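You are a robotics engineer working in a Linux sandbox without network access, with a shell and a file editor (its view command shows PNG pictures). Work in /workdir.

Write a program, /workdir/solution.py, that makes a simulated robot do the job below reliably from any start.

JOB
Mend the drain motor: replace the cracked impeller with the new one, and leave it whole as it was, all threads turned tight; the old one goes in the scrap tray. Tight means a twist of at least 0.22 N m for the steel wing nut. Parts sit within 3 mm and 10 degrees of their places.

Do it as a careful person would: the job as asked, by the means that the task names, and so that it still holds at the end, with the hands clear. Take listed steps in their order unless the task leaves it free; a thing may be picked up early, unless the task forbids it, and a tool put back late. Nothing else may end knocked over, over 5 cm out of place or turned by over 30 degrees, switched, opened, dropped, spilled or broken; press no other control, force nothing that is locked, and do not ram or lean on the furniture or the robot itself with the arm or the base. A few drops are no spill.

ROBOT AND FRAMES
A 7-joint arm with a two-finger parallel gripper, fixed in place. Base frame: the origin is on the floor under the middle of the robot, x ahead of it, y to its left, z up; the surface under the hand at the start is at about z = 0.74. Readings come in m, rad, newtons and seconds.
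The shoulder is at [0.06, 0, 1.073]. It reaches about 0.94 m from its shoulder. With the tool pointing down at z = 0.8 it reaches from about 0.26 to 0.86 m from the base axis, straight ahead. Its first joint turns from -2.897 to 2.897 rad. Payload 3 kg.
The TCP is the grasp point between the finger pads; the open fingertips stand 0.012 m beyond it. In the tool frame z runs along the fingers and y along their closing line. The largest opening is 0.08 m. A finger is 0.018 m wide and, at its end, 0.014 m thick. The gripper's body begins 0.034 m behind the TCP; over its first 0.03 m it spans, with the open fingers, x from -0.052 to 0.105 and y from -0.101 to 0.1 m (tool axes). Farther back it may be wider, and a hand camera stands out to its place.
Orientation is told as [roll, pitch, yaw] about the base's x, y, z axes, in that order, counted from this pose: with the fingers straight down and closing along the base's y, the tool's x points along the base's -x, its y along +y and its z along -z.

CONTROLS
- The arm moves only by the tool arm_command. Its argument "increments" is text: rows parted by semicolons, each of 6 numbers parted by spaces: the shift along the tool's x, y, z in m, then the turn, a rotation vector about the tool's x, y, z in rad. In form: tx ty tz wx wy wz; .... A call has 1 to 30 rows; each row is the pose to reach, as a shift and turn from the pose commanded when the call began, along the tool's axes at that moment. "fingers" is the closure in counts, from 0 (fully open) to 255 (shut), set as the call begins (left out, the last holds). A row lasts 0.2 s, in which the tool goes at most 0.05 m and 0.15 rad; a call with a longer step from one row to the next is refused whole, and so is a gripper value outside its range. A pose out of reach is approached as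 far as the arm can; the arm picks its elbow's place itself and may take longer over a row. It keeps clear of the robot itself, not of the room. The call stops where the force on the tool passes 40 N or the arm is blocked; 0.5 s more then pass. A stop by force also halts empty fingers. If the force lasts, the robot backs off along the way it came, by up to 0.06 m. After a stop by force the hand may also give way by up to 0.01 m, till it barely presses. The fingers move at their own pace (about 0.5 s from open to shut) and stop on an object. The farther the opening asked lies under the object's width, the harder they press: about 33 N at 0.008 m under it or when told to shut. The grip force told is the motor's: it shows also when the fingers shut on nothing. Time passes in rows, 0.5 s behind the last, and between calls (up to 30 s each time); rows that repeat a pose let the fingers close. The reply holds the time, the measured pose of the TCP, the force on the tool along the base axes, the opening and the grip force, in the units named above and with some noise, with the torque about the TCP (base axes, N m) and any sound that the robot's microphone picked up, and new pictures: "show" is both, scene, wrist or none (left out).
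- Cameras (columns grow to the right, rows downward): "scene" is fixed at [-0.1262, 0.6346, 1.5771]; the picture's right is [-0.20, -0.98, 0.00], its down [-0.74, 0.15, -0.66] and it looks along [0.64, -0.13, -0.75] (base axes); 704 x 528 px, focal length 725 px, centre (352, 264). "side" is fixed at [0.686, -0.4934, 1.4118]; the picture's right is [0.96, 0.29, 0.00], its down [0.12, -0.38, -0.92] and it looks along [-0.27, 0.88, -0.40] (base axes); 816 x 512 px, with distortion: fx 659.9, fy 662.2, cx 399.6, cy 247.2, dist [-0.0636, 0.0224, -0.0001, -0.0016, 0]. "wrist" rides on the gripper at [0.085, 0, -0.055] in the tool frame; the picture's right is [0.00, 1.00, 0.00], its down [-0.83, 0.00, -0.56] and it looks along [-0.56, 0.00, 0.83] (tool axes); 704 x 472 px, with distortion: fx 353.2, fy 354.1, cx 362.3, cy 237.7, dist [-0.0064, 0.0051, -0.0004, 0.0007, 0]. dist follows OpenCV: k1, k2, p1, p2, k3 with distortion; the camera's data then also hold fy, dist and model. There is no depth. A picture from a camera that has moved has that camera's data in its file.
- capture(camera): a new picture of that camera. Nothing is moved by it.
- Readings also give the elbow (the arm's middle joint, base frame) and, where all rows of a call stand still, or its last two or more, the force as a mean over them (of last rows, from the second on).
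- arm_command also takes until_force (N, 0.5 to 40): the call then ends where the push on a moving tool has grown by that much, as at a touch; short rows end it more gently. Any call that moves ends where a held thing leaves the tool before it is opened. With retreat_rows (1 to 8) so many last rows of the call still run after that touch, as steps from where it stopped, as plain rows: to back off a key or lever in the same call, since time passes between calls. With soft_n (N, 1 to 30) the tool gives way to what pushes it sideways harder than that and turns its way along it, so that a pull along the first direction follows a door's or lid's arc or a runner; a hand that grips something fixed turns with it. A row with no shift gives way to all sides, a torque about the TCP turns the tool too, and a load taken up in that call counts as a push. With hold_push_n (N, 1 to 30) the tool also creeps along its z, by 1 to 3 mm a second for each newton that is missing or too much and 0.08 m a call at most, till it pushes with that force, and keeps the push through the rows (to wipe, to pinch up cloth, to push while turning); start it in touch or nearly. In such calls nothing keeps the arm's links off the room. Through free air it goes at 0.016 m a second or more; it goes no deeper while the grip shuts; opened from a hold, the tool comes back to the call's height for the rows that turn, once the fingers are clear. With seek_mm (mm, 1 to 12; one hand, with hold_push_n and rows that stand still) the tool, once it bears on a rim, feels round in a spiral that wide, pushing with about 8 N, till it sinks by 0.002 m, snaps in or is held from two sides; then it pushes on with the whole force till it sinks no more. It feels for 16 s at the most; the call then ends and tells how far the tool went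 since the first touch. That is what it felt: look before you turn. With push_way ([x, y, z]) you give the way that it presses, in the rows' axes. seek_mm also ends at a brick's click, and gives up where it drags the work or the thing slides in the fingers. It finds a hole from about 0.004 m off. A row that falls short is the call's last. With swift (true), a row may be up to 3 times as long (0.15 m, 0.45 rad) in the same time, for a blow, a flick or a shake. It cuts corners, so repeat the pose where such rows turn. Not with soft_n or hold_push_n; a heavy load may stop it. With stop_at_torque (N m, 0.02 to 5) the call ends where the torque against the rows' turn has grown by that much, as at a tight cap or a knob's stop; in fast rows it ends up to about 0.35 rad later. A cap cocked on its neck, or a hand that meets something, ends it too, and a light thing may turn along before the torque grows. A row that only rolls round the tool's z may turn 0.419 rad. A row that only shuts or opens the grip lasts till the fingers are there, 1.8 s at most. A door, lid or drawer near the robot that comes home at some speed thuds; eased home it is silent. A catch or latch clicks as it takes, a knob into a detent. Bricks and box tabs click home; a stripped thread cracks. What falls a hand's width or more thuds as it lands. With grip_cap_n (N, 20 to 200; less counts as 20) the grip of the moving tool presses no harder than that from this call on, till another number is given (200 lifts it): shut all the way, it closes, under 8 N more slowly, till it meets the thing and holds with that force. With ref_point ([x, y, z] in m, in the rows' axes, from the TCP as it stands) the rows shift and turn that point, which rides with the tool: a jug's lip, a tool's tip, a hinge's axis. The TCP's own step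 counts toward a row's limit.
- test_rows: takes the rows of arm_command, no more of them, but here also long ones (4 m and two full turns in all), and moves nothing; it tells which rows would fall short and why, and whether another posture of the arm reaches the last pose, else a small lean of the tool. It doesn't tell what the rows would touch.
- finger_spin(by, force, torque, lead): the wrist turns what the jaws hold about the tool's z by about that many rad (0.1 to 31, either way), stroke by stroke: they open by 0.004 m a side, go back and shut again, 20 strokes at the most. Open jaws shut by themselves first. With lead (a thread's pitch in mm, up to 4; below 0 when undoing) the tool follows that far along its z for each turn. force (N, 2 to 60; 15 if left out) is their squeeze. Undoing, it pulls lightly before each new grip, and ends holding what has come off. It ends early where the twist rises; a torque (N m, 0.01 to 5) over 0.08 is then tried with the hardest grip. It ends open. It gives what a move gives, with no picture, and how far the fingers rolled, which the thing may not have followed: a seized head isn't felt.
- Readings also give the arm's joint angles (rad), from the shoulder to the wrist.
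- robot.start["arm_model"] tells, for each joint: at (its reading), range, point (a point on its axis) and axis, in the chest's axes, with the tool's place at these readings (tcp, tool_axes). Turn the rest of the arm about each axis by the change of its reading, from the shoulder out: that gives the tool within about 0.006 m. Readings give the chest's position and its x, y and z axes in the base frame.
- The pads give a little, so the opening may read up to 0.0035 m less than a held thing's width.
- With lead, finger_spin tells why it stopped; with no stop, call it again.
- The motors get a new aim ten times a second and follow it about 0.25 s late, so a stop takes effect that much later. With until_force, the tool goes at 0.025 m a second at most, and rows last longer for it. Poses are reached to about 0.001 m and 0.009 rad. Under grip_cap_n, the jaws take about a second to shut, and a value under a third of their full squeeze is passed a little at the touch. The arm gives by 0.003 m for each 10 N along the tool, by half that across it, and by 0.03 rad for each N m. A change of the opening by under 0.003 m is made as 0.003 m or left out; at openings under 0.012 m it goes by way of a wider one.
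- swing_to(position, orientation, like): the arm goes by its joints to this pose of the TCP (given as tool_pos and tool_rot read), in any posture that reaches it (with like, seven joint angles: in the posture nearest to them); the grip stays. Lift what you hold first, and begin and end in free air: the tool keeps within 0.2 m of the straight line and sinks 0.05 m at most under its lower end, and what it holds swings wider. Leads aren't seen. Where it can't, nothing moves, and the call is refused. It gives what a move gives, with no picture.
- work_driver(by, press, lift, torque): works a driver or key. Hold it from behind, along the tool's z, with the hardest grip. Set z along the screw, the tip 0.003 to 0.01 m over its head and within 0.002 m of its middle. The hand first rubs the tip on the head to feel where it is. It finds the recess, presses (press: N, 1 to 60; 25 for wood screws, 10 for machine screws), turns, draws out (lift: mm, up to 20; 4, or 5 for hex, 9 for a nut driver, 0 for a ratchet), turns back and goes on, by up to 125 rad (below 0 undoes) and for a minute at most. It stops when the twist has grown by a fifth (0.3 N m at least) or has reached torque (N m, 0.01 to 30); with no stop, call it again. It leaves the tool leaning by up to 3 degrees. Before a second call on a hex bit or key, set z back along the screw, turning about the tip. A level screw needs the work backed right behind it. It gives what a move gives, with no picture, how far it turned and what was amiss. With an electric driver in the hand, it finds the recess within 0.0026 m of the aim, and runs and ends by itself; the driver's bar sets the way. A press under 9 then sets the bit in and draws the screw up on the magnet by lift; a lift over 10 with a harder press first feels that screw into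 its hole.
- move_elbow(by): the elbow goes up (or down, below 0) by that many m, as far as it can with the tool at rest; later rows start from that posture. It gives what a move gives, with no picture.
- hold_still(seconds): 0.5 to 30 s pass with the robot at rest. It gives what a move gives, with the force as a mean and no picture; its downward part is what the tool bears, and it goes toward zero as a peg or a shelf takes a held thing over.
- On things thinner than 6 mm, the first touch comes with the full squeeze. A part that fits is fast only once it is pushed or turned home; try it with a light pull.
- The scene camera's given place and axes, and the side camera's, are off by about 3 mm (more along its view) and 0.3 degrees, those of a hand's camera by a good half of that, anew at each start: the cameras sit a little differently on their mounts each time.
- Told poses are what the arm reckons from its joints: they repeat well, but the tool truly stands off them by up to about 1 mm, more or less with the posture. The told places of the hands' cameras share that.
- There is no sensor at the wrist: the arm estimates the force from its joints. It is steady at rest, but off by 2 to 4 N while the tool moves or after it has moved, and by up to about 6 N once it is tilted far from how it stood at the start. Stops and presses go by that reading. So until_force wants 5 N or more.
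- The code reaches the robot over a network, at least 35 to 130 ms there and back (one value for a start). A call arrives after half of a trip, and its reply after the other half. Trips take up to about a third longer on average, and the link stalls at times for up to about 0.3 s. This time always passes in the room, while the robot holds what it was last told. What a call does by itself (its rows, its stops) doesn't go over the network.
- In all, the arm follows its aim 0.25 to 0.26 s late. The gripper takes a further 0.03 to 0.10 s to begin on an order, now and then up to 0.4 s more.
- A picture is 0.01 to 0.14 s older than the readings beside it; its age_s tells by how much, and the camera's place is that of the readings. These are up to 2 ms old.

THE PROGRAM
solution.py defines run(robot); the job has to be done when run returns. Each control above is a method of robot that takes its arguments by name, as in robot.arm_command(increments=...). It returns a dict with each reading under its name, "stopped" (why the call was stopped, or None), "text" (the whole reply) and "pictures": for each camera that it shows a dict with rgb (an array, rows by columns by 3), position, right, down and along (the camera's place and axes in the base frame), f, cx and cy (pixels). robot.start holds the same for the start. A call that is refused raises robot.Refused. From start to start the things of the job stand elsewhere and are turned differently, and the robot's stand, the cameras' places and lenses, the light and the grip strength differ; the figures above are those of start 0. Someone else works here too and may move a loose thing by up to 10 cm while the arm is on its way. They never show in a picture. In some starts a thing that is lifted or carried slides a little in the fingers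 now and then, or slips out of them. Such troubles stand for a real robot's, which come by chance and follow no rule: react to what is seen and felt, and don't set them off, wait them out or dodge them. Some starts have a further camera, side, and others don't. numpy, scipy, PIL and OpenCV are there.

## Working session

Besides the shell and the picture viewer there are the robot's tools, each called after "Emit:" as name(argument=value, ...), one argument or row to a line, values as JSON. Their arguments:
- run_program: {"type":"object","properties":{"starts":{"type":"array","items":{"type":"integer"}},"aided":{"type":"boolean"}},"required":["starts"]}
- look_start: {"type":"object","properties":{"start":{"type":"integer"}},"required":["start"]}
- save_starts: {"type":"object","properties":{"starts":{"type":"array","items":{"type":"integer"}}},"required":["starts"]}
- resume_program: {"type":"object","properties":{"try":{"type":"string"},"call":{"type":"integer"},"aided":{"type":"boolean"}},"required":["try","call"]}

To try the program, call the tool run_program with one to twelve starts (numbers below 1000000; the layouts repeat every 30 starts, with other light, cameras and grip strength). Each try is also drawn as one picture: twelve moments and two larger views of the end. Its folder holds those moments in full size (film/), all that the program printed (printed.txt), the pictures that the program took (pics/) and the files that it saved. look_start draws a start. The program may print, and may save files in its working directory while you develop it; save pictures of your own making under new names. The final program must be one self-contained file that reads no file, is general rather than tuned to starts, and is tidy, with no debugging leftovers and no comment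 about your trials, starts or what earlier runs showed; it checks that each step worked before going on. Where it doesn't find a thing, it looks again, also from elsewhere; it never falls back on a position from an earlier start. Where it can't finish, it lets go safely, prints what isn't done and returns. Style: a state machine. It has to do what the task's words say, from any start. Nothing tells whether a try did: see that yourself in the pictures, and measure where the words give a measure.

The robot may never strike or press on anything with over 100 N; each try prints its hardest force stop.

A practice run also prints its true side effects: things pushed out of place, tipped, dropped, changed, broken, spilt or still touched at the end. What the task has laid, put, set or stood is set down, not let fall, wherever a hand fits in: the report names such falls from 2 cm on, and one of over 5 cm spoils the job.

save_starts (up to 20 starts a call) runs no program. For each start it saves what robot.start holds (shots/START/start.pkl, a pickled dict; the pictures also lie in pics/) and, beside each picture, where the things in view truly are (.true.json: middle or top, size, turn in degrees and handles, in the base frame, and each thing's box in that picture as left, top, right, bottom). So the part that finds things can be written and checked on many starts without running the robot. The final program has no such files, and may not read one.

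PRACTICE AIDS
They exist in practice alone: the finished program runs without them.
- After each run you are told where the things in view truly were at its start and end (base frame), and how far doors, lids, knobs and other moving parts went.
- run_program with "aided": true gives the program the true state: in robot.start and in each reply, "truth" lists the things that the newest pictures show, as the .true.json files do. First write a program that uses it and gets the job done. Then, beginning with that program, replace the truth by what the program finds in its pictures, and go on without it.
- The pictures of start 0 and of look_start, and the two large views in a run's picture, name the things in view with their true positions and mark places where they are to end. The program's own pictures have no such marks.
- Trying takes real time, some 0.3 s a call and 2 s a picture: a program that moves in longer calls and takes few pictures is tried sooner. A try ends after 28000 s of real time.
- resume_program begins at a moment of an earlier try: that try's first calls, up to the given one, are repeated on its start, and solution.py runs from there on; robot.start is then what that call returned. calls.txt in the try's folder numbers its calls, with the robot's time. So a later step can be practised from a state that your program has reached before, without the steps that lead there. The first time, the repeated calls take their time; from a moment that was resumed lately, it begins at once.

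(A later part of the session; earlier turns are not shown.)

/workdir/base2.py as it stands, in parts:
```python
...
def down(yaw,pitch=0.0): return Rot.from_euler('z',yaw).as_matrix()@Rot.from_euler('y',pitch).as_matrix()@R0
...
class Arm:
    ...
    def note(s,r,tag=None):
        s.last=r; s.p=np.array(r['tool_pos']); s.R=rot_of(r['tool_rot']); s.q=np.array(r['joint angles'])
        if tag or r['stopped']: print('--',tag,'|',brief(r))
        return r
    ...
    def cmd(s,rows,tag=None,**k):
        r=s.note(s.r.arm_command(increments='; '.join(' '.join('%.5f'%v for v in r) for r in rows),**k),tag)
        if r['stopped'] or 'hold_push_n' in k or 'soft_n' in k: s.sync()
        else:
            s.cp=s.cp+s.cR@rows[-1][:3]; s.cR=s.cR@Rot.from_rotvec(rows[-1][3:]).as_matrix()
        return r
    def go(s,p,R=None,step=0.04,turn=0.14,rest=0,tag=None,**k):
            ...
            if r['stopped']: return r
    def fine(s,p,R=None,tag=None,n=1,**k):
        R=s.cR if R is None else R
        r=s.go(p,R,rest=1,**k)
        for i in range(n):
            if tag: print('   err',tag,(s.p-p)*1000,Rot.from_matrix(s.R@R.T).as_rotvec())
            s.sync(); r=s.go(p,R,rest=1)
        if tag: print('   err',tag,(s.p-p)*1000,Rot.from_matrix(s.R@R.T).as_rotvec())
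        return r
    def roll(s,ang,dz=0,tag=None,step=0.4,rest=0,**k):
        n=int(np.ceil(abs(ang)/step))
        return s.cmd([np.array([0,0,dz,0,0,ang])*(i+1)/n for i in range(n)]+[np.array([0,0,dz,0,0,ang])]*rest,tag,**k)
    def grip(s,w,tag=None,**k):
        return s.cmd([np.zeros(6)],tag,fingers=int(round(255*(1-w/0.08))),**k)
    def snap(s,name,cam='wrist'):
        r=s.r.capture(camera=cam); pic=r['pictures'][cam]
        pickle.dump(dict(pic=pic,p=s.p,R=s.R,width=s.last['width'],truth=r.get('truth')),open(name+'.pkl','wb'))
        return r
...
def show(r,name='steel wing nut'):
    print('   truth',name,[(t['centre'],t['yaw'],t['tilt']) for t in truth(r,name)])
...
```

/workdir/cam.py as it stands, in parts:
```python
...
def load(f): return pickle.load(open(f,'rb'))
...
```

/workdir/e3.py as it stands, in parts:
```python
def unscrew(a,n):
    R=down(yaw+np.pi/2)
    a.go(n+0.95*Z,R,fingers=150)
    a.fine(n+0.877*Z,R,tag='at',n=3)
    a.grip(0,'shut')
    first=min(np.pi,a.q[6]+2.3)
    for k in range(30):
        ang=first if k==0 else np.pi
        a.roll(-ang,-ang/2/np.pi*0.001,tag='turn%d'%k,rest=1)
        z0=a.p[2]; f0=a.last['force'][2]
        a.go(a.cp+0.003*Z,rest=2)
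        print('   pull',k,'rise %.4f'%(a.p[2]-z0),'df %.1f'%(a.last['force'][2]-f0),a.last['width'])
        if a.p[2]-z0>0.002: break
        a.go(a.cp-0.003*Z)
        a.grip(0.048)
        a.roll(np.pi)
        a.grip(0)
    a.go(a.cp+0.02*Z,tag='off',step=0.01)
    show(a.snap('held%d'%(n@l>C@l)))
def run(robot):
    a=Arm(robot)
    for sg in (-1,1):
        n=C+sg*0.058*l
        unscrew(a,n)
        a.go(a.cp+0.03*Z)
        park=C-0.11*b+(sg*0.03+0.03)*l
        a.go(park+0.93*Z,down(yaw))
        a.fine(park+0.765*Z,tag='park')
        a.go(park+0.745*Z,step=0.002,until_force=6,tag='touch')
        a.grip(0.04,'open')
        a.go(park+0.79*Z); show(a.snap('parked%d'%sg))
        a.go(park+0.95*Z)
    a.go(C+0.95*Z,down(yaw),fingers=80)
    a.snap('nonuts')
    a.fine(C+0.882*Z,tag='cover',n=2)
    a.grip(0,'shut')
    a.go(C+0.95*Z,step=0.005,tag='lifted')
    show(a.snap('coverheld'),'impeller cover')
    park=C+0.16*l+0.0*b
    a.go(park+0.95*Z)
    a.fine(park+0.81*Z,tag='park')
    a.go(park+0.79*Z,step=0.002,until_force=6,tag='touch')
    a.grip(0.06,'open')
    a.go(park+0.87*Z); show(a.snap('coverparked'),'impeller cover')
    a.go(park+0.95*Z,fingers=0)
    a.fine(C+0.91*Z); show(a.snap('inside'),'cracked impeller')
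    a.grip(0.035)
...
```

Emit:
run_program(
  starts=[1],
  aided=true,
)

```text
start 1: the program ran to its end; ended at 249 s after 189 calls; force stops 23, the hardest at 56 N; side effects: none; picture: runs/005_start1/film.png
truly, at the start (base frame, m): new impeller middle [0.46, 0.402, 0.754], turned 177.0 degrees; impeller cover middle [0.25, 0.469, 0.859], turned -45.0 degrees; steel wing nut middle [0.221, 0.522, 0.872], turned -45.0 degrees; steel wing nut middle [0.303, 0.44, 0.872], turned -45.0 degrees; scrap tray top [0.378, 0.315, 0.744], turned -45.0 degrees; feed board middle [0.523, 0.163, 0.746], turned 45.0 degrees; feed board middle [0.576, 0.11, 0.746], turned 45.0 degrees; scrap tray middle [0.378, 0.315, 0.754], turned -45.0 degrees; pressure bar middle [0.622, 0.064, 0.747], turned 45.0 degrees; wringer leaflet middle [0.816, 0.3, 0.873], turned -45.0 degrees
truly, at the end (base frame, m): new impeller middle [0.46, 0.402, 0.754], turned 177.0 degrees; impeller cover middle [0.25, 0.469, 0.859], turned -45.0 degrees; steel wing nut middle [0.142, 0.446, 0.75], turned -136.0 degrees; steel wing nut middle [0.303, 0.44, 0.872], turned -87.0 degrees; scrap tray top [0.378, 0.315, 0.744], turned -45.0 degrees; scrap tray middle [0.378, 0.315, 0.754], turned -45.0 degrees; drain motor leaflet middle [0.449, 0.661, 0.873], turned -47.0 degrees
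 N (the readings are from after the stop); the commanded pose is now the measured one
-- touch | time_s: 221.2 ; pos: [0.2624, 0.4817, 0.8755] ; rot: [0.005, 0.012, 0.79] ; force: [-1.2, 1.7, -1.9] ; torque: [0.22, -0.38, 0.05] ; width: 0.0266 ; fforce: 39.5 ; q: [1.801, 0.304, -0.613, 2.307, 0.319, 0.618, 0.154] ; stops so far: 19, the hardest at 56 N ; stopped in row 3: the force on the tool changed by as much as was asked; the commanded pose now lies on the row's line, as far along as the tool got
-- open | time_s: 222.2 ; pos: [0.2632, 0.4801, 0.8767] ; rot: [0.018, 0.009, 0.791] ; force: [0.5, -0.2, 0.7] ; mean force: [-0.25, 0.68, -0.1] ; torque: [-0.14, 0.2, -0.1] ; width: 0.0395 ; fforce: 0.1 ; q: [1.794, 0.295, -0.609, 2.314, 0.33, 0.611, 0.14] ; stops so far: 19, the hardest at 56 N
-- None | time_s: 223.3 ; pos: [0.2661, 0.4762, 0.8766] ; rot: [0.025, -0.009, 0.806] ; force: [-1.8, 5.8, 1.0] ; torque: [-0.46, 0.24, -0.18] ; width: 0.0399 ; fforce: 1.9 ; q: [1.782, 0.281, -0.602, 2.339, 0.328, 0.576, 0.117] ; stops so far: 20, the hardest at 56 N ; stopped in row 2: the force on the tool passed its limit at 44 N (the readings are from after the stop); the commanded pose is now the measured one
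   truth cracked impeller []
-- None | time_s: 224.4 ; pos: [0.26, 0.4744, 0.8799] ; rot: [0.04, -0.012, 0.831] ; force: [0.5, -0.1, 0.8] ; torque: [-0.18, 0.12, 0.02] ; width: 0.0631 ; fforce: 0.0 ; q: [1.775, 0.257, -0.588, 2.356, 0.326, 0.569, 0.096] ; stops so far: 21, the hardest at 56 N ; stopped in row 2: the force on the tool passed its limit at 47 N (the readings are from after the stop); the commanded pose is now the measured one
-- None | time_s: 228.5 ; pos: [0.261, 0.4814, 0.8774] ; rot: [0.033, -0.012, 0.824] ; force: [-0.9, 0.8, 3.0] ; torque: [-0.19, -0.16, 0.08] ; width: 0.06 ; fforce: 0.1 ; q: [1.761, 0.279, -0.571, 2.332, 0.328, 0.572, 0.108] ; stops so far: 22, the hardest at 56 N ; stopped in row 3: the force on the tool passed its limit at 40 N (the readings are from after the stop); the commanded pose is now the measured one
-- None | time_s: 229.5 ; pos: [0.2614, 0.4828, 0.876] ; rot: [0.018, -0.025, 0.819] ; force: [-1.7, -0.4, 6.4] ; torque: [-0.46, -0.25, -0.15] ; width: 0.06 ; fforce: 0.1 ; q: [1.768, 0.286, -0.572, 2.332, 0.304, 0.56, 0.138] ; stops so far: 23, the hardest at 56 N ; stopped in row 2: the force on the tool passed its limit at 43 N (the readings are from after the stop); the commanded pose is now the measured one
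```

```bash
cd /workdir; cut -c1-260 runs/005_start1/printed.txt | head -75
```

```text
   err at [-0.2122 -0.1878  0.2   ] [-0.0028 -0.      0.0018]
   err at [-0.0122  0.7122  0.1   ] [ 0.0064 -0.0021  0.0018]
   err at [ 0.0878 -0.2878 -0.1   ] [-0.0028 -0.      0.0018]
   err at [ 0.0878 -0.2878 -0.2   ] [-0.0021 -0.0007 -0.0072]
-- shut | time_s: 9.3 ; pos: [0.303, 0.4398, 0.8769] ; rot: [0.001, 0.002, 2.349] ; force: [1.4, 2.4, 1.2] ; mean force: [0.58, 1.94, 1.25] ; torque: [-0.11, 0.16, 0.12] ; width: 0.0133 ; fforce: 39.8 ; q: [0.813, 0.201, 0.244, 2.391, -0.093, 0.56, -1.216]
-- turn0 | time_s: 10.8 ; pos: [0.3031, 0.4402, 0.877] ; rot: [0.002, 0.002, -2.841] ; force: [1.0, 4.6, 0.1] ; torque: [-0.14, 0.01, 0.13] ; width: 0.0133 ; fforce: 40.3 ; q: [0.654, 0.213, 0.4, 2.389, -0.157, 0.562, -2.264]
   pull 0 rise 0.0000 df -7.3 0.0133
-- None | time_s: 16.0 ; pos: [0.2961, 0.431, 0.8765] ; rot: [0.01, 0.003, 0.822] ; force: [3.9, -0.5, 1.6] ; torque: [0.03, 0.07, -0.11] ; width: 0.0479 ; fforce: 0.1 ; q: [0.969, 0.173, 0.096, 2.428, -0.01, 0.543, 0.253] ; stops so far: 1, the hardest at 56 
-- turn1 | time_s: 18.6 ; pos: [0.3119, 0.4271, 0.8747] ; rot: [-0.002, 0.002, 2.204] ; force: [6.0, 4.3, -0.7] ; torque: [-0.2, -0.05, 0.03] ; width: 0.003 ; fforce: 39.7 ; q: [0.768, 0.192, 0.262, 2.416, -0.101, 0.543, -1.093] ; stops so far: 2, the hardest 
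   pull 1 rise 0.0000 df -6.9 0.003
-- turn2 | time_s: 27.6 ; pos: [0.3237, 0.4339, 0.8782] ; rot: [-0.015, -0.023, 1.382] ; force: [5.2, 1.9, 1.7] ; torque: [-0.4, -0.2, 0.08] ; width: 0.0 ; fforce: 0.1 ; q: [0.84, 0.201, 0.18, 2.393, -0.084, 0.527, -0.295] ; stops so far: 3, the hardest at 56 
   pull 2 rise 0.0007 df -7.0 0.0
-- None | time_s: 31.7 ; pos: [0.3425, 0.4292, 0.8786] ; rot: [-0.023, -0.028, 1.37] ; force: [3.5, 0.7, 0.2] ; mean force: [10.66, 0.68, -0.38] ; torque: [-0.17, -0.03, 0.07] ; width: 0.0369 ; fforce: 0.1 ; q: [0.819, 0.211, 0.164, 2.377, -0.089, 0.522, -0.31
-- turn3 | time_s: 38.2 ; pos: [0.3414, 0.429, 0.8804] ; rot: [-0.017, -0.028, 1.372] ; force: [0.7, 0.9, 0.2] ; torque: [0.04, 0.23, 0.03] ; width: 0.0 ; fforce: 30.6 ; q: [1.92, 0.337, -0.895, 2.358, 0.468, 0.586, -0.709] ; stops so far: 4, the hardest at 56
   pull 3 rise 0.0028 df 1.1 0.0
-- off | time_s: 40.6 ; pos: [0.3414, 0.4294, 0.9027] ; rot: [-0.017, -0.028, 1.369] ; force: [0.9, 0.4, 0.4] ; torque: [0.11, 0.34, -0.22] ; width: 0.0 ; fforce: 30.8 ; q: [1.972, 0.274, -0.96, 2.361, 0.375, 0.621, -0.642] ; stops so far: 4, the hardest at 56
   truth steel wing nut [([0.221, 0.522, 0.872], -45.0, 0), ([0.303, 0.44, 0.872], -70.0, 0)]
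-- None | time_s: 44.9 ; pos: [0.1841, 0.4042, 0.8072] ; rot: [0.011, 0.0, 0.782] ; force: [0.7, 0.9, 2.2] ; torque: [-0.17, 0.02, 0.16] ; width: 0.0 ; fforce: 0.1 ; q: [2.065, 0.318, -0.674, 2.606, 0.646, 0.344, 0.019] ; stops so far: 5, the hardest at 56 N ;
   err park [ 0.2817  1.1817 42.2   ] [ 0.0078  0.0078 -0.0034]
-- None | time_s: 45.9 ; pos: [0.1844, 0.4064, 0.8056] ; rot: [0.012, -0.038, 0.779] ; force: [-0.2, -2.2, 4.1] ; torque: [0.14, -0.19, -0.06] ; width: 0.0 ; fforce: 0.1 ; q: [2.053, 0.323, -0.642, 2.616, 0.677, 0.286, 0.009] ; stops so far: 6, the hardest at 
   err park [ 0.5817  3.3817 40.6   ] [ 0.0353 -0.0185 -0.0062]
-- touch | time_s: 47.2 ; pos: [0.1842, 0.4067, 0.8059] ; rot: [0.017, -0.035, 0.777] ; force: [-1.0, 0.8, 1.7] ; torque: [-0.08, -0.02, 0.01] ; width: 0.0 ; fforce: 0.1 ; q: [2.046, 0.321, -0.637, 2.615, 0.679, 0.29, 0.005] ; stops so far: 6, the hardest at 5
-- open | time_s: 48.6 ; pos: [0.1849, 0.4063, 0.8059] ; rot: [0.012, -0.033, 0.778] ; force: [-1.2, 0.3, 2.9] ; mean force: [-1.35, 0.59, 2.73] ; torque: [0.01, -0.1, -0.02] ; width: 0.0399 ; fforce: 0.0 ; q: [2.051, 0.323, -0.644, 2.613, 0.667, 0.295, 0.014]
   truth steel wing nut [([0.221, 0.522, 0.872], -45.0, 0), ([0.303, 0.44, 0.872], -70.0, 0)]
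   err at [ 1.0122 -0.5122 -1.2   ] [-0.0057  0.0014  0.0018]
   err at [-0.4878 -0.4122  0.2   ] [-0.005   0.0007  0.0018]
   err at [-0.1878  0.3878  0.1   ] [ 0.0035 -0.0007  0.0018]
   err at [-0.1878  0.4878  0.1   ] [ 0.0035 -0.0007  0.0018]
-- shut | time_s: 61.0 ; pos: [0.2203, 0.5221, 0.8771] ; rot: [-0.003, -0.002, 2.351] ; force: [0.2, 2.3, 0.5] ; mean force: [-0.19, 1.29, 0.81] ; torque: [-0.3, -0.03, -0.03] ; width: 0.0133 ; fforce: 39.5 ; q: [2.098, 0.433, -0.817, 2.217, 0.506, 0.679, -1.4
-- turn0 | time_s: 62.4 ; pos: [0.2202, 0.5219, 0.8772] ; rot: [-0.002, 0.0, -3.054] ; force: [0.2, 0.5, 1.2] ; torque: [-0.05, 0.05, 0.01] ; width: 0.0133 ; fforce: 40.2 ; q: [1.944, 0.375, -0.663, 2.227, 0.382, 0.648, -2.222] ; stops so far: 6, the hardest a
   pull 0 rise 0.0000 df -5.8 0.0133
-- turn1 | time_s: 71.3 ; pos: [0.2204, 0.5219, 0.8768] ; rot: [-0.002, -0.003, -3.054] ; force: [-1.2, 0.5, 1.8] ; torque: [0.05, -0.08, 0.15] ; width: 0.0133 ; fforce: 40.0 ; q: [1.84, 0.349, -0.557, 2.231, 0.316, 0.635, -2.178] ; stops so far: 6, the hardes
   pull 1 rise 0.0000 df -9.0 0.0133
-- turn2 | time_s: 80.0 ; pos: [0.2201, 0.5218, 0.8776] ; rot: [0.0, 0.0, -3.056] ; force: [-1.4, 0.0, 0.6] ; torque: [-0.07, -0.17, -0.06] ; width: 0.0133 ; fforce: 40.2 ; q: [1.845, 0.347, -0.564, 2.229, 0.309, 0.637, -2.169] ; stops so far: 6, the hardest a
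   pull 2 rise 0.0000 df -9.0 0.0133
-- turn3 | time_s: 88.8 ; pos: [0.22, 0.522, 0.8782] ; rot: [0.0, -0.002, -3.047] ; force: [-2.4, 1.8, 0.5] ; torque: [-0.09, 0.01, -0.03] ; width: 0.0133 ; fforce: 40.1 ; q: [1.834, 0.344, -0.553, 2.231, 0.305, 0.637, -2.175] ; stops so far: 6, the hardest at
   pull 3 rise 0.0000 df -7.1 0.0133
-- turn4 | time_s: 97.8 ; pos: [0.2205, 0.522, 0.8785] ; rot: [-0.002, 0.001, -3.058] ; force: [-1.5, 0.4, 0.5] ; torque: [0.04, -0.13, 0.0] ; width: 0.0133 ; fforce: 40.0 ; q: [1.841, 0.344, -0.56, 2.231, 0.305, 0.635, -2.164] ; stops so far: 6, the hardest a
   pull 4 rise 0.0000 df -7.9 0.0133
-- turn5 | time_s: 106.5 ; pos: [0.2205, 0.5222, 0.8794] ; rot: [-0.002, 0.0, -3.056] ; force: [0.2, 0.7, 1.4] ; torque: [-0.04, 0.07, 0.2] ; width: 0.0133 ; fforce: 40.6 ; q: [1.836, 0.342, -0.557, 2.231, 0.304, 0.639, -2.166] ; stops so far: 6, the hardest a
   pull 5 rise 0.0000 df -9.0 0.0133
-- turn6 | time_s: 115.2 ; pos: [0.221, 0.5221, 0.8793] ; rot: [0.0, 0.0, -3.058] ; force: [-0.2, -0.4, 0.9] ; torque: [-0.12, 0.03, -0.17] ; width: 0.0133 ; fforce: 40.4 ; q: [1.834, 0.342, -0.555, 2.229, 0.3, 0.641, -2.162] ; stops so far: 6, the hardest at 
   pull 6 rise 0.0000 df -7.8 0.0133
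-- turn7 | time_s: 124.1 ; pos: [0.2206, 0.5219, 0.8805] ; rot: [0.0, 0.0, -3.056] ; force: [0.4, 1.2, 0.0] ; torque: [-0.15, 0.04, 0.16] ; width: 0.0133 ; fforce: 39.5 ; q: [1.834, 0.339, -0.555, 2.229, 0.295, 0.642, -2.161] ; stops so far: 6, the hardest at 
   pull 7 rise 0.0000 df -8.9 0.0133
-- turn8 | time_s: 133.3 ; pos: [0.2211, 0.5218, 0.8806] ; rot: [0.002, 0.0, -3.056] ; force: [-1.4, 1.7, 0.4] ; torque: [-0.28, -0.32, -0.03] ; width: 0.0133 ; fforce: 40.4 ; q: [1.812, 0.335, -0.532, 2.229, 0.281, 0.641, -2.15] ; stops so far: 6, the hardest
   pull 8 rise 0.0000 df -7.0 0.0133
-- turn9 | time_s: 142.1 ; pos: [0.2209, 0.5221, 0.8813] ; rot: [0.002, 0.0, -3.054] ; force: [0.2, 0.1, 0.1] ; torque: [-0.02, -0.07, -0.19] ; width: 0.0133 ; fforce: 39.4 ; q: [1.838, 0.339, -0.559, 2.229, 0.295, 0.646, -2.161] ; stops so far: 6, the hardest
   pull 9 rise 0.0001 df -8.9 0.0133
-- turn10 | time_s: 150.8 ; pos: [0.2208, 0.5219, 0.8818] ; rot: [0.0, 0.0, -3.052] ; force: [0.3, -0.2, -1.0] ; torque: [-0.06, -0.17, -0.14] ; width: 0.0133 ; fforce: 40.0 ; q: [1.831, 0.335, -0.552, 2.229, 0.291, 0.646, -2.161] ; stops so far: 6, the hardes
   pull 10 rise 0.0000 df -8.8 0.0133
-- turn11 | time_s: 159.7 ; pos: [0.2205, 0.5219, 0.8826] ; rot: [0.0, 0.0, -3.054] ; force: [1.0, -0.1, -0.3] ; torque: [0.08, 0.04, -0.01] ; width: 0.0133 ; fforce: 39.9 ; q: [1.834, 0.333, -0.555, 2.229, 0.29, 0.646, -2.159] ; stops so far: 6, the hardest a
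   pull 11 rise 0.0001 df -5.9 0.0133
-- turn12 | time_s: 169.0 ; pos: [0.2205, 0.5222, 0.8831] ; rot: [0.002, 0.0, -3.059] ; force: [0.6, 3.0, 1.8] ; torque: [-0.27, 0.14, 0.06] ; width: 0.0133 ; fforce: 40.3 ; q: [1.834, 0.333, -0.555, 2.227, 0.286, 0.649, -2.15] ; stops so far: 6, the hardest a
   pull 12 rise 0.0025 df -1.1 0.0133
-- off | time_s: 171.4 ; pos: [0.2206, 0.522, 0.9056] ; rot: [0.002, 0.0, -3.061] ; force: [0.1, 0.7, 0.7] ; torque: [-0.22, 0.09, -0.05] ; width: 0.0133 ; fforce: 40.5 ; q: [1.845, 0.281, -0.572, 2.225, 0.236, 0.693, -2.114] ; stops so far: 6, the hardest at 
   truth steel wing nut [([0.22, 0.522, 0.901], 4.0, 0), ([0.303, 0.44, 0.872], -70.0, 0)]
   err park [-0.7918  0.1553 -0.5   ] [0.0028 0.0028 0.0016]
   err park [1.0082 0.6553 0.5   ] [ 0.0028  0.0028 -0.0074]
-- touch | time_s: 181.7 ; pos: [0.1419, 0.4458, 0.7552] ; rot: [0.004, 0.0, 0.778] ; force: [0.6, 0.8, 1.8] ; torque: [-0.05, 0.09, 0.22] ; width: 0.0133 ; fforce: 39.8 ; q: [1.833, 0.485, -0.33, 2.466, 0.639, 0.26, 0.138] ; stops so far: 6, the hardest at 56
-- open | time_s: 182.7 ; pos: [0.1419, 0.4458, 0.7552] ; rot: [0.004, 0.0, 0.778] ; force: [0.7, 0.7, 1.7] ; mean force: [0.74, 0.76, 1.95] ; torque: [-0.03, 0.06, 0.23] ; width: 0.0403 ; fforce: 0.0 ; q: [1.833, 0.485, -0.328, 2.466, 0.639, 0.26, 0.138] ; st
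   truth steel wing nut [([0.142, 0.446, 0.75], -136.0, 0), ([0.303, 0.44, 0.872], -70.0, 0)]
   err cover [-1.1  0.9  0.3] [-0.0092 -0.0036  0.0066]
   err cover [-0.7  0.9  0.3] [ 0.0014 -0.0014  0.0006]
   err cover [-0.7  0.9  0.3] [ 0.     -0.0028  0.0006]
-- shut | time_s: 190.9 ; pos: [0.2618, 0.481, 0.881] ; rot: [-0.002, 0.0, 0.786] ; force: [-2.3, 5.5, 1.8] ; mean force: [-2.43, 4.32, 3.05] ; torque: [-0.09, 0.12, 0.38] ; width: 0.0266 ; fforce: 40.0 ; q: [1.913, 0.309, -0.721, 2.314, 0.351, 0.621, 0.141] ;
-- lifted | time_s: 192.4 ; pos: [0.262, 0.4799, 0.8839] ; rot: [0.007, 0.004, 0.787] ; force: [-3.3, 5.0, 1.0] ; torque: [-0.28, 0.25, 0.16] ; width: 0.0266 ; fforce: 39.6 ; q: [1.906, 0.297, -0.717, 2.318, 0.347, 0.627, 0.138] ; stops so far: 7, the hardest 
   truth impeller cover [([0.25, 0.469, 0.859], -45.0, 0)]
-- None | time_s: 193.6 ; pos: [0.2614, 0.4808, 0.8827] ; rot: [0.002, 0.005, 0.787] ; force: [1.8, 1.6, 0.3] ; torque: [0.42, 0.15, 0.25] ; width: 0.0266 ; fforce: 39.7 ; q: [1.897, 0.3, -0.709, 2.313, 0.34, 0.628, 0.147] ; stops so far: 8, the hardest at 56 
-- None | time_s: 194.7 ; pos: [0.2614, 0.4809, 0.8827] ; rot: [0.0, 0.005, 0.785] ; force: [-1.3, -4.6, 5.0] ; torque: [0.38, 0.09, 0.25] ; width: 0.0266 ; fforce: 39.5 ; q: [1.894, 0.302, -0.705, 2.311, 0.335, 0.63, 0.152] ; stops so far: 9, the hardest at 5
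   err park [ 112.9371 -113.0371   72.7   ] [-0.0014 -0.0014 -0.002 ]
-- None | time_s: 195.9 ; pos: [0.2614, 0.4809, 0.8827] ; rot: [-0.002, 0.007, 0.784] ; force: [-0.5, -0.7, 1.9] ; torque: [-0.25, -0.17, 0.03] ; width: 0.0266 ; fforce: 40.2 ; q: [1.89, 0.3, -0.7, 2.311, 0.332, 0.632, 0.155] ; stops so far: 10, the hardest at
   err park [ 112.9371 -113.0371   72.7   ] [-0.0042 -0.0014 -0.003 ]
-- touch | time_s: 196.7 ; pos: [0.2614, 0.4809, 0.8827] ; rot: [0.0, 0.005, 0.785] ; force: [-0.3, 1.0, -0.5] ; torque: [0.18, -0.23, 0.02] ; width: 0.0266 ; fforce: 39.6 ; q: [1.89, 0.3, -0.7, 2.311, 0.332, 0.63, 0.155] ; stops so far: 10, the hardest at 56 
-- open | time_s: 197.7 ; pos: [0.259, 0.4826, 0.8828] ; rot: [0.002, 0.005, 0.791] ; force: [-5.7, 3.4, 0.1] ; mean force: [-3.88, 2.63, 0.27] ; torque: [0.26, -0.06, 0.06] ; width: 0.0589 ; fforce: 0.1 ; q: [1.89, 0.3, -0.695, 2.309, 0.335, 0.63, 0.152] ; st
```

```bash
cd /workdir; cat > lay.py <<'E'
import json,glob,pickle,numpy as np,os
def things(s):
    th={}
    for f in glob.glob(f'shots/{s}/pics/*.true.json'):
        for t in json.load(open(f))['things']:
            c=t.get('centre',t.get('top')); th[(t['name'],tuple(c[:2]))]=dict(t,c=np.array(c))
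    return list(th.values())
def pump(s):
    T=things(s); n=[t['c'] for t in T if t['name']=='steel wing nut']
    y=np.radians([t for t in T if t['name']=='impeller cover'][0]['yaw'])+np.pi/2
    return (n[0]+n[1])[:2]/2,y
if __name__=='__main__':
  for s in range(30):
    T=things(s)+(things(s+30) if s<10 else []); C,y=pump(s)
    b=np.array([np.cos(y),np.sin(y)]); l=np.array([-b[1],b[0]])
    f=lambda p:'(%.3f,%.3f)'%((p[:2]-C)@b,(p[:2]-C)@l)
    o={t['name'][:9]:f(t['c'])+' %d'%(t['yaw']-np.degrees(y)) for t in T if t['name'] in('new impeller','scrap tray','drain motor leaflet')}
    print(s,'shoulder',f(np.array([0.06,0])),'r=%.2f'%np.linalg.norm(C-[0.06,0]),o)
E
python3 lay.py
python3 - <<'E'
s=open('e3.py').read()
s=s.replace("""        a.grip(0.048)
        a.roll(np.pi)
        a.grip(0)""","""        a.grip(0.024)
        up=np.array([0,0,-0.02,0,0,0]); w=np.array([0,0,0,0,0,np.pi])
        a.cmd([up,up]+[up+w*(i+1)/8 for i in range(8)]+[up+w,up/2+w,w])
        a.grip(0)""")
s=s.replace("park=C-0.11*b+(sg*0.03+0.03)*l","park=C-0.12*b+(sg*0.03+0.17)*l").replace("park=C+0.16*l+0.0*b","park=C+0.17*l+0.04*b")
s=s.replace("a.go(park+0.95*Z)\n    a.fine(park+0.81","a.go(park+0.95*Z,down(yaw))\n    a.fine(park+0.81")
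s=s.replace(",tag='turn%d'%k","")
open('e3.py','w').write(s)
s=open('base2.py').read()
s=s.replace("""        if r['stopped'] or 'hold""","""        if r['stopped'] and 'limit' in r['stopped']: raise RuntimeError('hit')
        if r['stopped'] or 'hold""")
open('base2.py','w').write(s)
E
cat base2.py e3.py > solution.py
```

```text
0 shoulder (-0.633,-0.197) r=0.66 {'new impel': '(0.110,-0.042) 8', 'scrap tra': '(0.042,-0.202) 37'}
1 shoulder (-0.483,-0.197) r=0.52 {'new impel': '(0.084,-0.196) 132', 'scrap tra': '(-0.035,-0.199) -90'}
2 shoulder (-0.532,-0.347) r=0.64 {'new impel': '(0.052,-0.214) -14', 'scrap tra': '(-0.056,-0.182) -80'}
3 shoulder (-0.633,-0.298) r=0.70 {'new impel': '(-0.023,-0.293) -107', 'scrap tra': '(0.008,-0.172) -194'}
4 shoulder (-0.583,-0.297) r=0.65 {'new impel': '(0.057,-0.221) -81', 'scrap tra': '(-0.035,-0.199) -90'}
5 shoulder (-0.532,-0.197) r=0.57 {'new impel': '(0.110,-0.332) 29', 'scrap tra': '(-0.025,-0.256) 102', 'drain mot': '(0.187,0.029) -93'}
6 shoulder (-0.633,-0.298) r=0.70 {'new impel': '(0.073,-0.319) 48', 'scrap tra': '(-0.030,-0.156) -76'}
7 shoulder (-0.633,-0.298) r=0.70 {'new impel': '(-0.002,-0.179) -222', 'scrap tra': '(-0.006,-0.281) -176'}
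8 shoulder (-0.483,-0.197) r=0.52 {'new impel': '(0.094,0.124) 45', 'scrap tra': '(0.071,-0.167) 134'}
9 shoulder (-0.633,-0.197) r=0.66 {'new impel': '(0.117,-0.325) -195', 'scrap tra': '(0.084,-0.159) -99'}
10 shoulder (-0.483,-0.298) r=0.57 {'new impel': '(0.013,-0.290) -65', 'scrap tra': '(-0.022,-0.139) -179'}
11 shoulder (-0.583,-0.348) r=0.68 {'new impel': '(0.100,-0.289) -50', 'scrap tra': '(-0.032,-0.180) -107', 'drain mot': '(0.222,-0.016) -89'}
12 shoulder (-0.583,-0.297) r=0.65 {'new impel': '(0.105,-0.200) -114', 'scrap tra': '(-0.042,-0.179) -144'}
13 shoulder (-0.533,-0.397) r=0.66 {'new impel': '(0.098,-0.223) -182', 'scrap tra': '(-0.055,-0.184) 16'}
14 shoulder (-0.633,-0.347) r=0.72 {'new impel': '(-0.071,-0.274) -14', 'scrap tra': '(-0.021,-0.146) -5'}
15 shoulder (-0.583,-0.297) r=0.65 {'new impel': '(-0.112,-0.247) 106', 'scrap tra': '(0.052,-0.144) 44'}
16 shoulder (-0.633,-0.298) r=0.70 {'new impel': '(0.091,-0.149) -192', 'scrap tra': '(0.098,-0.289) 96'}
17 shoulder (-0.615,-0.205) r=0.65 {'new impel': '(0.111,-0.052) 83', 'scrap tra': '(0.056,-0.215) 45'}
18 shoulder (-0.532,-0.298) r=0.61 {'new impel': '(0.103,-0.134) -201', 'scrap tra': '(-0.056,-0.170) -221'}
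19 shoulder (-0.633,-0.298) r=0.70 {'new impel': '(0.020,-0.141) -222', 'scrap tra': '(-0.011,-0.285) 102'}
20 shoulder (-0.175,0.535) r=0.56 {'new impel': '(0.079,-0.020) -154', 'scrap tra': '(-0.043,-0.193) -79'}
21 shoulder (-0.533,-0.247) r=0.59 {'new impel': '(0.079,-0.132) 0', 'scrap tra': '(-0.059,-0.141) 4'}
22 shoulder (-0.633,-0.347) r=0.72 {'new impel': '(0.112,-0.250) -136', 'scrap tra': '(0.010,-0.195) 96'}
23 shoulder (-0.565,-0.205) r=0.60 {'new impel': '(0.094,0.024) 87', 'scrap tra': '(0.048,-0.169) -80'}
24 shoulder (-0.532,-0.197) r=0.57 {'new impel': '(-0.098,-0.029) -125', 'scrap tra': '(0.081,-0.170) -47'}
25 shoulder (-0.565,-0.255) r=0.62 {'new impel': '(-0.083,-0.159) 104', 'scrap tra': '(0.066,-0.134) 179'}
26 shoulder (-0.565,-0.305) r=0.64 {'new impel': '(0.080,-0.125) -54', 'scrap tra': '(-0.035,-0.152) -99'}
27 shoulder (-0.633,-0.298) r=0.70 {'new impel': '(0.045,-0.283) 68', 'scrap tra': '(-0.032,-0.159) 66'}
28 shoulder (-0.532,-0.148) r=0.55 {'new impel': '(0.100,-0.063) -91', 'scrap tra': '(-0.027,-0.154) 100'}
29 shoulder (-0.633,-0.197) r=0.66 {'new impel': '(0.098,-0.276) -53', 'scrap tra': '(-0.035,-0.199) -90'}
```

Emit:
run_program(
  starts=[1],
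  aided=true,
)

```text
start 1: the program ran to its end; ended at 366 s after 243 calls; force stops 0; side effects: none; picture: runs/006_start1/film.png
truly, at the start (base frame, m): new impeller middle [0.46, 0.402, 0.754], turned 177.0 degrees; impeller cover middle [0.25, 0.469, 0.859], turned -45.0 degrees; steel wing nut middle [0.221, 0.522, 0.872], turned -45.0 degrees; steel wing nut middle [0.303, 0.44, 0.872], turned -45.0 degrees; scrap tray top [0.378, 0.315, 0.744], turned -45.0 degrees; feed board middle [0.523, 0.163, 0.746], turned 45.0 degrees; feed board middle [0.576, 0.11, 0.746], turned 45.0 degrees; scrap tray middle [0.378, 0.315, 0.754], turned -45.0 degrees; pressure bar middle [0.622, 0.064, 0.747], turned 45.0 degrees; wringer leaflet middle [0.816, 0.3, 0.873], turned -45.0 degrees
truly, at the end (base frame, m): new impeller middle [0.46, 0.402, 0.754], turned 177.0 degrees; impeller cover middle [0.25, 0.469, 0.859], turned -45.0 degrees; steel wing nut middle [0.103, 0.531, 0.75], turned 162.0 degrees; steel wing nut middle [0.072, 0.487, 0.75], turned -159.0 degrees; scrap tray top [0.378, 0.315, 0.744], turned -45.0 degrees; scrap tray middle [0.378, 0.315, 0.754], turned -45.0 degrees; drain motor leaflet middle [0.449, 0.661, 0.873], turned -47.0 degrees; feed board middle [0.523, 0.163, 0.746], turned 45.0 degrees
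 1.05, 1.43] ; torque: [-0.29, 0.02, 0.04] ; width: 0.0 ; fforce: 31.3 ; q: [0.03, 1.295, 1.393, 2.566, -1.571, 1.25, -3.646]
-- pull | time_s: 323.5 ; pos: [0.0325, 0.4048, 0.8179] ; rot: [0.002, -0.009, -0.066] ; force: [-0.8, 0.1, -0.9] ; mean force: [-0.79, 0.0, -0.79] ; torque: [-0.13, -0.12, -0.1] ; width: 0.0 ; fforce: 31.1 ; q: [0.026, 1.293, 1.401, 2.566, -1.562, 1.253, -3.648]
-- pull | time_s: 324.7 ; pos: [0.0325, 0.4045, 0.8214] ; rot: [0.002, -0.009, -0.066] ; force: [0.2, 0.9, -0.1] ; mean force: [0.06, 0.79, -0.3] ; torque: [-0.03, 0.22, -0.05] ; width: 0.0 ; fforce: 30.8 ; q: [0.014, 1.333, 1.419, 2.569, -1.573, 1.297, -3.649]
-- pull | time_s: 326.1 ; pos: [0.0338, 0.4054, 0.8244] ; rot: [0.002, -0.007, -0.075] ; force: [0.7, 1.1, 0.0] ; mean force: [0.52, 1.01, 0.01] ; torque: [-0.16, 0.16, 0.0] ; width: 0.0 ; fforce: 31.1 ; q: [0.021, 1.262, 1.417, 2.569, -1.532, 1.236, -3.648]
-- pull | time_s: 327.5 ; pos: [0.0335, 0.4054, 0.8282] ; rot: [0.002, -0.007, -0.075] ; force: [-0.5, 0.8, -0.6] ; mean force: [-0.27, 0.68, -0.32] ; torque: [-0.05, 0.08, -0.1] ; width: 0.0 ; fforce: 30.8 ; q: [0.016, 1.271, 1.429, 2.571, -1.529, 1.25, -3.649]
-- pull | time_s: 329.5 ; pos: [0.031, 0.403, 0.8292] ; rot: [0.002, -0.009, -0.075] ; force: [0.9, 0.1, 2.2] ; mean force: [0.45, 0.59, 1.35] ; torque: [-0.21, 0.23, 0.1] ; width: 0.0 ; fforce: 30.9 ; q: [0.009, 1.316, 1.44, 2.578, -1.548, 1.292, -3.641]
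-- pull | time_s: 330.9 ; pos: [0.0313, 0.4033, 0.833] ; rot: [0.002, -0.009, -0.075] ; force: [1.8, 0.8, 1.0] ; mean force: [1.72, 0.75, 1.09] ; torque: [-0.34, 0.26, -0.11] ; width: 0.0 ; fforce: 31.2 ; q: [0.005, 1.312, 1.45, 2.578, -1.538, 1.295, -3.644]
-- pull | time_s: 332.2 ; pos: [0.0315, 0.4037, 0.8357] ; rot: [0.002, -0.009, -0.075] ; force: [1.0, 0.6, -0.4] ; mean force: [0.93, 0.63, 0.15] ; torque: [-0.21, 0.07, 0.0] ; width: 0.0 ; fforce: 30.9 ; q: [0.003, 1.311, 1.457, 2.578, -1.529, 1.299, -3.646]
   truth cracked impeller []
-- touch | time_s: 341.4 ; pos: [0.0143, 0.3281, 0.7184] ; rot: [0.002, -0.009, -0.072] ; force: [0.7, 1.3, 0.4] ; torque: [-0.22, 0.14, 0.19] ; width: 0.0 ; fforce: 30.7 ; q: [0.037, 1.347, 1.087, 2.674, -1.916, 1.166, -3.482]
-- open | time_s: 342.4 ; pos: [0.0108, 0.3238, 0.7201] ; rot: [0.008, -0.007, -0.064] ; force: [-5.8, -12.6, 5.0] ; mean force: [-3.7, -9.13, 3.94] ; torque: [0.35, -0.07, 0.25] ; width: 0.0384 ; fforce: 0.1 ; q: [0.035, 1.344, 1.087, 2.69, -1.927, 1.162, -3.473]
   truth cracked impeller []
```

```bash
cd /workdir; cut -c1-400 runs/006_start1/printed.txt | head -58
```

```text
   err at [-0.2122 -0.1878  0.2   ] [-0.0028 -0.      0.0018]
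   err at [-0.0122  0.7122  0.1   ] [ 0.0064 -0.0021  0.0018]
   err at [ 0.0878 -0.2878 -0.1   ] [-0.0028 -0.      0.0018]
   err at [ 0.0878 -0.2878 -0.2   ] [-0.0021 -0.0007 -0.0072]
-- shut | time_s: 9.3 ; pos: [0.303, 0.4398, 0.8769] ; rot: [0.001, 0.002, 2.349] ; force: [1.4, 2.4, 1.2] ; mean force: [0.58, 1.94, 1.25] ; torque: [-0.11, 0.16, 0.12] ; width: 0.0133 ; fforce: 39.8 ; q: [0.813, 0.201, 0.244, 2.391, -0.093, 0.56, -1.216]
   pull 0 rise 0.0000 df -7.3 0.0133
   pull 1 rise 0.0000 df -9.0 0.0133
   pull 2 rise 0.0000 df -8.5 0.0133
   pull 3 rise 0.0000 df -9.8 0.0133
   pull 4 rise 0.0000 df -7.8 0.0133
   pull 5 rise 0.0000 df -9.5 0.0133
   pull 6 rise 0.0000 df -9.6 0.0133
   pull 7 rise 0.0000 df -9.2 0.0133
   pull 8 rise 0.0000 df -9.7 0.0133
   pull 9 rise 0.0000 df -9.4 0.0133
   pull 10 rise 0.0000 df -9.4 0.0133
   pull 11 rise 0.0001 df -9.6 0.0133
   pull 12 rise 0.0029 df -1.3 0.0133
-- off | time_s: 131.8 ; pos: [0.3025, 0.4398, 0.9062] ; rot: [0.0, -0.002, -2.849] ; force: [-1.4, 0.9, 1.3] ; torque: [-0.03, -0.12, -0.16] ; width: 0.0133 ; fforce: 40.1 ; q: [-0.307, 0.674, 1.381, 2.32, -0.894, 0.904, -1.756]
   truth steel wing nut [([0.221, 0.522, 0.872], -45.0, 0), ([0.302, 0.44, 0.902], 16.0, 0)]
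   err park [ 0.5478  0.2579 -0.2   ] [-0.0035 -0.0007 -0.0074]
   err park [-0.4522  0.3579  0.1   ] [ 0.005  -0.0021  0.0016]
-- touch | time_s: 142.5 ; pos: [0.0777, 0.4959, 0.7543] ; rot: [0.002, -0.005, 0.787] ; force: [0.6, 0.2, 1.2] ; torque: [-0.09, -0.03, -0.02] ; width: 0.0133 ; fforce: 39.3 ; q: [0.838, 0.635, 0.583, 2.299, -0.887, 0.436, 1.374] ; stopped in row 9: the force on the tool changed by as much as was asked; the commanded pose now lies on the row's line, as far along as the tool got
-- open | time_s: 143.5 ; pos: [0.0777, 0.4959, 0.7543] ; rot: [0.002, -0.005, 0.787] ; force: [0.2, 0.3, 1.0] ; mean force: [0.41, 0.26, 0.96] ; torque: [-0.06, -0.03, -0.01] ; width: 0.0403 ; fforce: 0.1 ; q: [0.838, 0.635, 0.583, 2.299, -0.887, 0.436, 1.374]
   truth steel wing nut [([0.221, 0.522, 0.872], -45.0, 0), ([0.078, 0.496, 0.75], -135.0, 0)]
   err at [ 0.2122 -0.0122 -0.6   ] [-0.0014  0.0085  0.0018]
   err at [ 0.1122 -0.0122 -0.1   ] [-0.0021  0.0007  0.0038]
   err at [0.2122 0.0878 0.1   ] [ 0.0042 -0.0028 -0.0072]
   err at [0.1122 0.1878 0.    ] [-0.0028 -0.      0.0018]
-- shut | time_s: 154.8 ; pos: [0.2208, 0.522, 0.8771] ; rot: [0.002, 0.002, 2.358] ; force: [-0.6, 2.0, 1.8] ; mean force: [-0.6, 1.91, 1.82] ; torque: [-0.32, -0.16, -0.06] ; width: 0.0133 ; fforce: 40.6 ; q: [0.232, 0.585, 1.045, 2.189, -0.744, 0.787, -0.585]
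   pull 0 rise 0.0000 df -9.3 0.0133
   pull 1 rise 0.0000 df -8.6 0.0133
   pull 2 rise 0.0000 df -7.5 0.0133
   pull 3 rise 0.0000 df -4.8 0.0133
   pull 4 rise 0.0000 df -7.8 0.0133
   pull 5 rise 0.0000 df -7.2 0.0133
   pull 6 rise 0.0000 df -7.5 0.0133
   pull 7 rise 0.0000 df -7.6 0.0133
   pull 8 rise 0.0001 df -8.4 0.0133
   pull 9 rise 0.0000 df -7.8 0.0133
   pull 10 rise 0.0000 df -7.7 0.0133
   pull 11 rise 0.0001 df -8.2 0.0133
   pull 12 rise 0.0021 df -1.0 0.0133
-- off | time_s: 278.7 ; pos: [0.2203, 0.5219, 0.9065] ; rot: [0.005, 0.002, -2.211] ; force: [0.0, 1.3, -0.2] ; torque: [-0.15, 0.07, 0.0] ; width: 0.0133 ; fforce: 39.9 ; q: [0.028, 0.794, 1.319, 2.159, -0.963, 1.007, -2.169]
   truth steel wing nut [([0.22, 0.522, 0.902], 54.0, 0), ([0.078, 0.496, 0.75], -135.0, 0)]
   err park [66.6742 -6.7685  2.3   ] [ 0.0025 -0.0016 -1.1084]
   err park [66.6742 -6.6685  2.1   ] [ 0.0025 -0.0016 -1.0994]
-- touch | time_s: 288.6 ; pos: [0.1023, 0.5309, 0.7551] ; rot: [0.002, -0.002, -0.314] ; force: [-0.9, -0.4, 2.6] ; torque: [-0.1, -0.2, 0.07] ; width: 0.0133 ; fforce: 39.8 ; q: [0.239, 1.391, 1.241, 2.117, -1.587, 1.199, -3.637] ; stopped in row 9: the force on the tool changed by as much as was asked; the commanded pose now lies on the row's line, as far along as the tool got
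-- open | time_s: 289.6 ; pos: [0.1023, 0.5309, 0.7551] ; rot: [0.002, -0.002, -0.314] ; force: [-1.4, -0.3, 1.8] ; mean force: [-1.19, -0.15, 1.99] ; torque: [-0.06, -0.24, 0.09] ; width: 0.0403 ; fforce: 0.2 ; q: [0.239, 1.391, 1.241, 2.117, -1.587, 1.199, -3.637]
   truth steel wing nut [([0.103, 0.531, 0.75], 162.0, 0), ([0.072, 0.487, 0.75], -159.0, 0)]
   err cover [-209.2   50.9    0.4] [ 0.0034 -0.0045 -1.0174]
   err cover [-209.3   50.9    0.5] [ 0.0034 -0.0045 -1.0174]
   err cover [-208.7   50.9    0.3] [ 0.0034 -0.0045 -1.0174]
-- shut | time_s: 298.2 ; pos: [0.053, 0.5317, 0.8821] ; rot: [0.002, -0.005, -0.232] ; force: [-0.3, 0.8, 2.3] ; mean force: [-0.36, 0.82, 1.95] ; torque: [-0.08, 0.04, 0.02] ; width: 0.0 ; fforce: 31.2 ; q: [0.239, 1.569, 1.607, 2.171, -1.553, 1.604, -3.643]
-- lifted | time_s: 301.7 ; pos: [0.0522, 0.5308, 0.9498] ; rot: [0.002, -0.005, -0.232] ; force: [0.4, -0.4, -0.4] ; torque: [-0.04, 0.0, -0.08] ; width: 0.0 ; fforce: 31.0 ; q: [0.253, 1.529, 1.742, 2.147, -1.447, 1.695, -3.641]
   truth impeller cover [([0.25, 0.469, 0.859], -45.0, 0)]
   err park [-112.9761  -89.1924   -0.3   ] [ 0.0076 -0.0076 -1.0234]
   err park [-111.1761  -88.4924    0.8   ] [ 0.0075 -0.0077 -1.0314]
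```

```bash
cd /workdir; awk '$2>275 && $2<284' runs/006_start1/calls.txt
python3 - <<'E'
s=open('base2.py').read()
s=s.replace("""    def fine(s,p""","""    def travel(s,p,yaw,**k):
        az=lambda v: np.arctan2(v[1],v[0]-0.06)
        daz=az(p)-az(s.cp)
        d=(yaw-s.yaw+np.pi)%(2*np.pi)-np.pi
        d=min((d-2*np.pi,d,d+2*np.pi),key=lambda x:abs(s.q[6]+daz-x+0.785))
        p0=s.cp.copy(); y0=s.yaw; n=int(abs(d)/2.5)+1
        for i in range(n): r=s.go(p0+(np.array(p)-p0)*(i+1)/n,down(y0+d*(i+1)/n),**k)
        return r
    def elbow(s,tag=None):
        s.note(s.r.move_elbow(by=0.3),tag); print('   elbow',s.last['elbow'])
    def fine(s,p""")
open('base2.py','w').write(s)
s=open('e3.py').read()
i=s.index('def run(robot)'); j=s.index("    a.go(C+0.95*Z,down(yaw),fingers=80)")
s=s[:i]+'''def run(robot):
    import time; t0=time.time()
    a=Arm(robot)
    a.go(a.cp+0.03*Z)
    a.elbow('elbow')
    park=C-0.12*b+0.20*l
    a.travel(park+0.93*Z,yaw,tag='travel')
    a.elbow('elbow')
    a.fine(park+0.765*Z,tag='park')
    a.go(park+0.745*Z,step=0.002,until_force=6,tag='touch')
    a.grip(0.03,'open')
    a.go(park+0.79*Z); show(a.snap('parked1'))
    a.go(park+0.95*Z)
'''+s[j:]+"    print('real',time.time()-t0)\n"
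open('e4.py','w').write(s)
E
cat base2.py e4.py > solution.py
```

```text
170 276.3 s arm_command
171 277.5 s arm_command
172 278.7 s arm_command
173 278.8 s capture
174 279.7 s arm_command
175 283.5 s arm_command
```

Emit:
resume_program(
  try="runs/006_start1",
  call=172,
  aided=true,
)

```text
start 1: the program ran to its end; ended at 375 s after 73 calls; force stops 0; side effects: none; picture: runs/007_start1/film.png
truly, at the start (base frame, m): new impeller middle [0.46, 0.402, 0.754], turned 177.0 degrees; impeller cover middle [0.25, 0.469, 0.859], turned -45.0 degrees; steel wing nut middle [0.221, 0.522, 0.872], turned -45.0 degrees; steel wing nut middle [0.303, 0.44, 0.872], turned -45.0 degrees; scrap tray top [0.378, 0.315, 0.744], turned -45.0 degrees; feed board middle [0.523, 0.163, 0.746], turned 45.0 degrees; feed board middle [0.576, 0.11, 0.746], turned 45.0 degrees; scrap tray middle [0.378, 0.315, 0.754], turned -45.0 degrees; pressure bar middle [0.622, 0.064, 0.747], turned 45.0 degrees; wringer leaflet middle [0.816, 0.3, 0.873], turned -45.0 degrees
truly, at the end (base frame, m): new impeller middle [0.46, 0.402, 0.754], turned 177.0 degrees; impeller cover middle [0.159, 0.619, 0.775], turned -45.0 degrees; steel wing nut middle [0.036, 0.538, 0.75], turned -135.0 degrees; steel wing nut middle [0.078, 0.496, 0.75], turned -135.0 degrees; cracked impeller middle [0.379, 0.316, 0.758], turned -45.0 degrees; scrap tray top [0.378, 0.315, 0.744], turned -45.0 degrees; scrap tray middle [0.378, 0.315, 0.754], turned -45.0 degrees; drain motor leaflet middle [0.449, 0.661, 0.873], turned -47.0 degrees
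52, 1.57] ; torque: [-0.17, 0.23, -0.04] ; width: 0.0148 ; fforce: 40.3 ; q: [0.757, 0.304, 0.4, 2.323, -0.229, 0.548, 0.553]
-- pull | time_s: 331.1 ; pos: [0.2617, 0.4809, 0.8625] ; rot: [-0.002, -0.002, 0.782] ; force: [1.1, 1.1, -0.5] ; mean force: [0.86, 1.04, -0.37] ; torque: [-0.19, 0.17, -0.17] ; width: 0.0148 ; fforce: 40.4 ; q: [0.754, 0.297, 0.403, 2.323, -0.223, 0.553, 0.55]
-- pull | time_s: 332.3 ; pos: [0.2616, 0.4809, 0.8655] ; rot: [-0.002, -0.002, 0.782] ; force: [1.5, 0.4, -1.4] ; mean force: [1.54, 0.08, -1.42] ; torque: [-0.07, 0.15, -0.1] ; width: 0.0148 ; fforce: 39.1 ; q: [0.752, 0.288, 0.407, 2.323, -0.216, 0.562, 0.546]
-- pull | time_s: 333.6 ; pos: [0.2615, 0.4811, 0.868] ; rot: [-0.002, -0.002, 0.782] ; force: [0.6, -1.0, -0.9] ; mean force: [0.66, -0.74, -0.94] ; torque: [0.07, 0.15, -0.07] ; width: 0.0148 ; fforce: 40.1 ; q: [0.75, 0.283, 0.41, 2.323, -0.211, 0.565, 0.543]
-- pull | time_s: 334.8 ; pos: [0.2615, 0.4809, 0.8713] ; rot: [-0.002, -0.002, 0.782] ; force: [-0.2, 0.1, -1.0] ; mean force: [-0.02, 0.1, -0.75] ; torque: [0.01, 0.07, -0.21] ; width: 0.0148 ; fforce: 39.6 ; q: [0.747, 0.276, 0.412, 2.323, -0.204, 0.572, 0.538]
-- pull | time_s: 336.0 ; pos: [0.2617, 0.4811, 0.8748] ; rot: [-0.002, -0.002, 0.782] ; force: [-0.6, 0.5, -0.4] ; mean force: [-0.53, 0.56, -0.48] ; torque: [-0.1, -0.08, -0.07] ; width: 0.0148 ; fforce: 39.7 ; q: [0.745, 0.267, 0.415, 2.323, -0.199, 0.581, 0.532]
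-- pull | time_s: 337.2 ; pos: [0.2617, 0.481, 0.8775] ; rot: [-0.002, -0.002, 0.782] ; force: [0.2, 0.0, -0.4] ; mean force: [0.06, 0.05, -0.24] ; torque: [-0.06, 0.03, -0.06] ; width: 0.0148 ; fforce: 40.2 ; q: [0.744, 0.26, 0.419, 2.323, -0.194, 0.586, 0.529]
   truth cracked impeller [([0.262, 0.48, 0.907], -45.0, 0)]
-- touch | time_s: 345.3 ; pos: [0.3788, 0.3155, 0.7712] ; rot: [0.0, -0.002, 0.782] ; force: [0.1, 1.2, 1.6] ; torque: [-0.17, -0.04, 0.01] ; width: 0.0148 ; fforce: 39.8 ; q: [0.571, 0.394, 0.157, 2.527, -0.271, 0.23, 0.197] ; stopped in row 12: the force on the tool changed by as much as was asked; the commanded pose now lies on the row's line, as far along as the tool got
-- open | time_s: 346.4 ; pos: [0.3788, 0.3155, 0.7711] ; rot: [-0.002, -0.002, 0.782] ; force: [-0.1, 1.6, 1.0] ; mean force: [-0.07, 1.39, 1.26] ; torque: [-0.21, -0.09, 0.04] ; width: 0.0395 ; fforce: 0.1 ; q: [0.572, 0.394, 0.157, 2.527, -0.271, 0.23, 0.199]
   truth cracked impeller [([0.379, 0.316, 0.758], -45.0, 0)]
real 109.1790087223053
```

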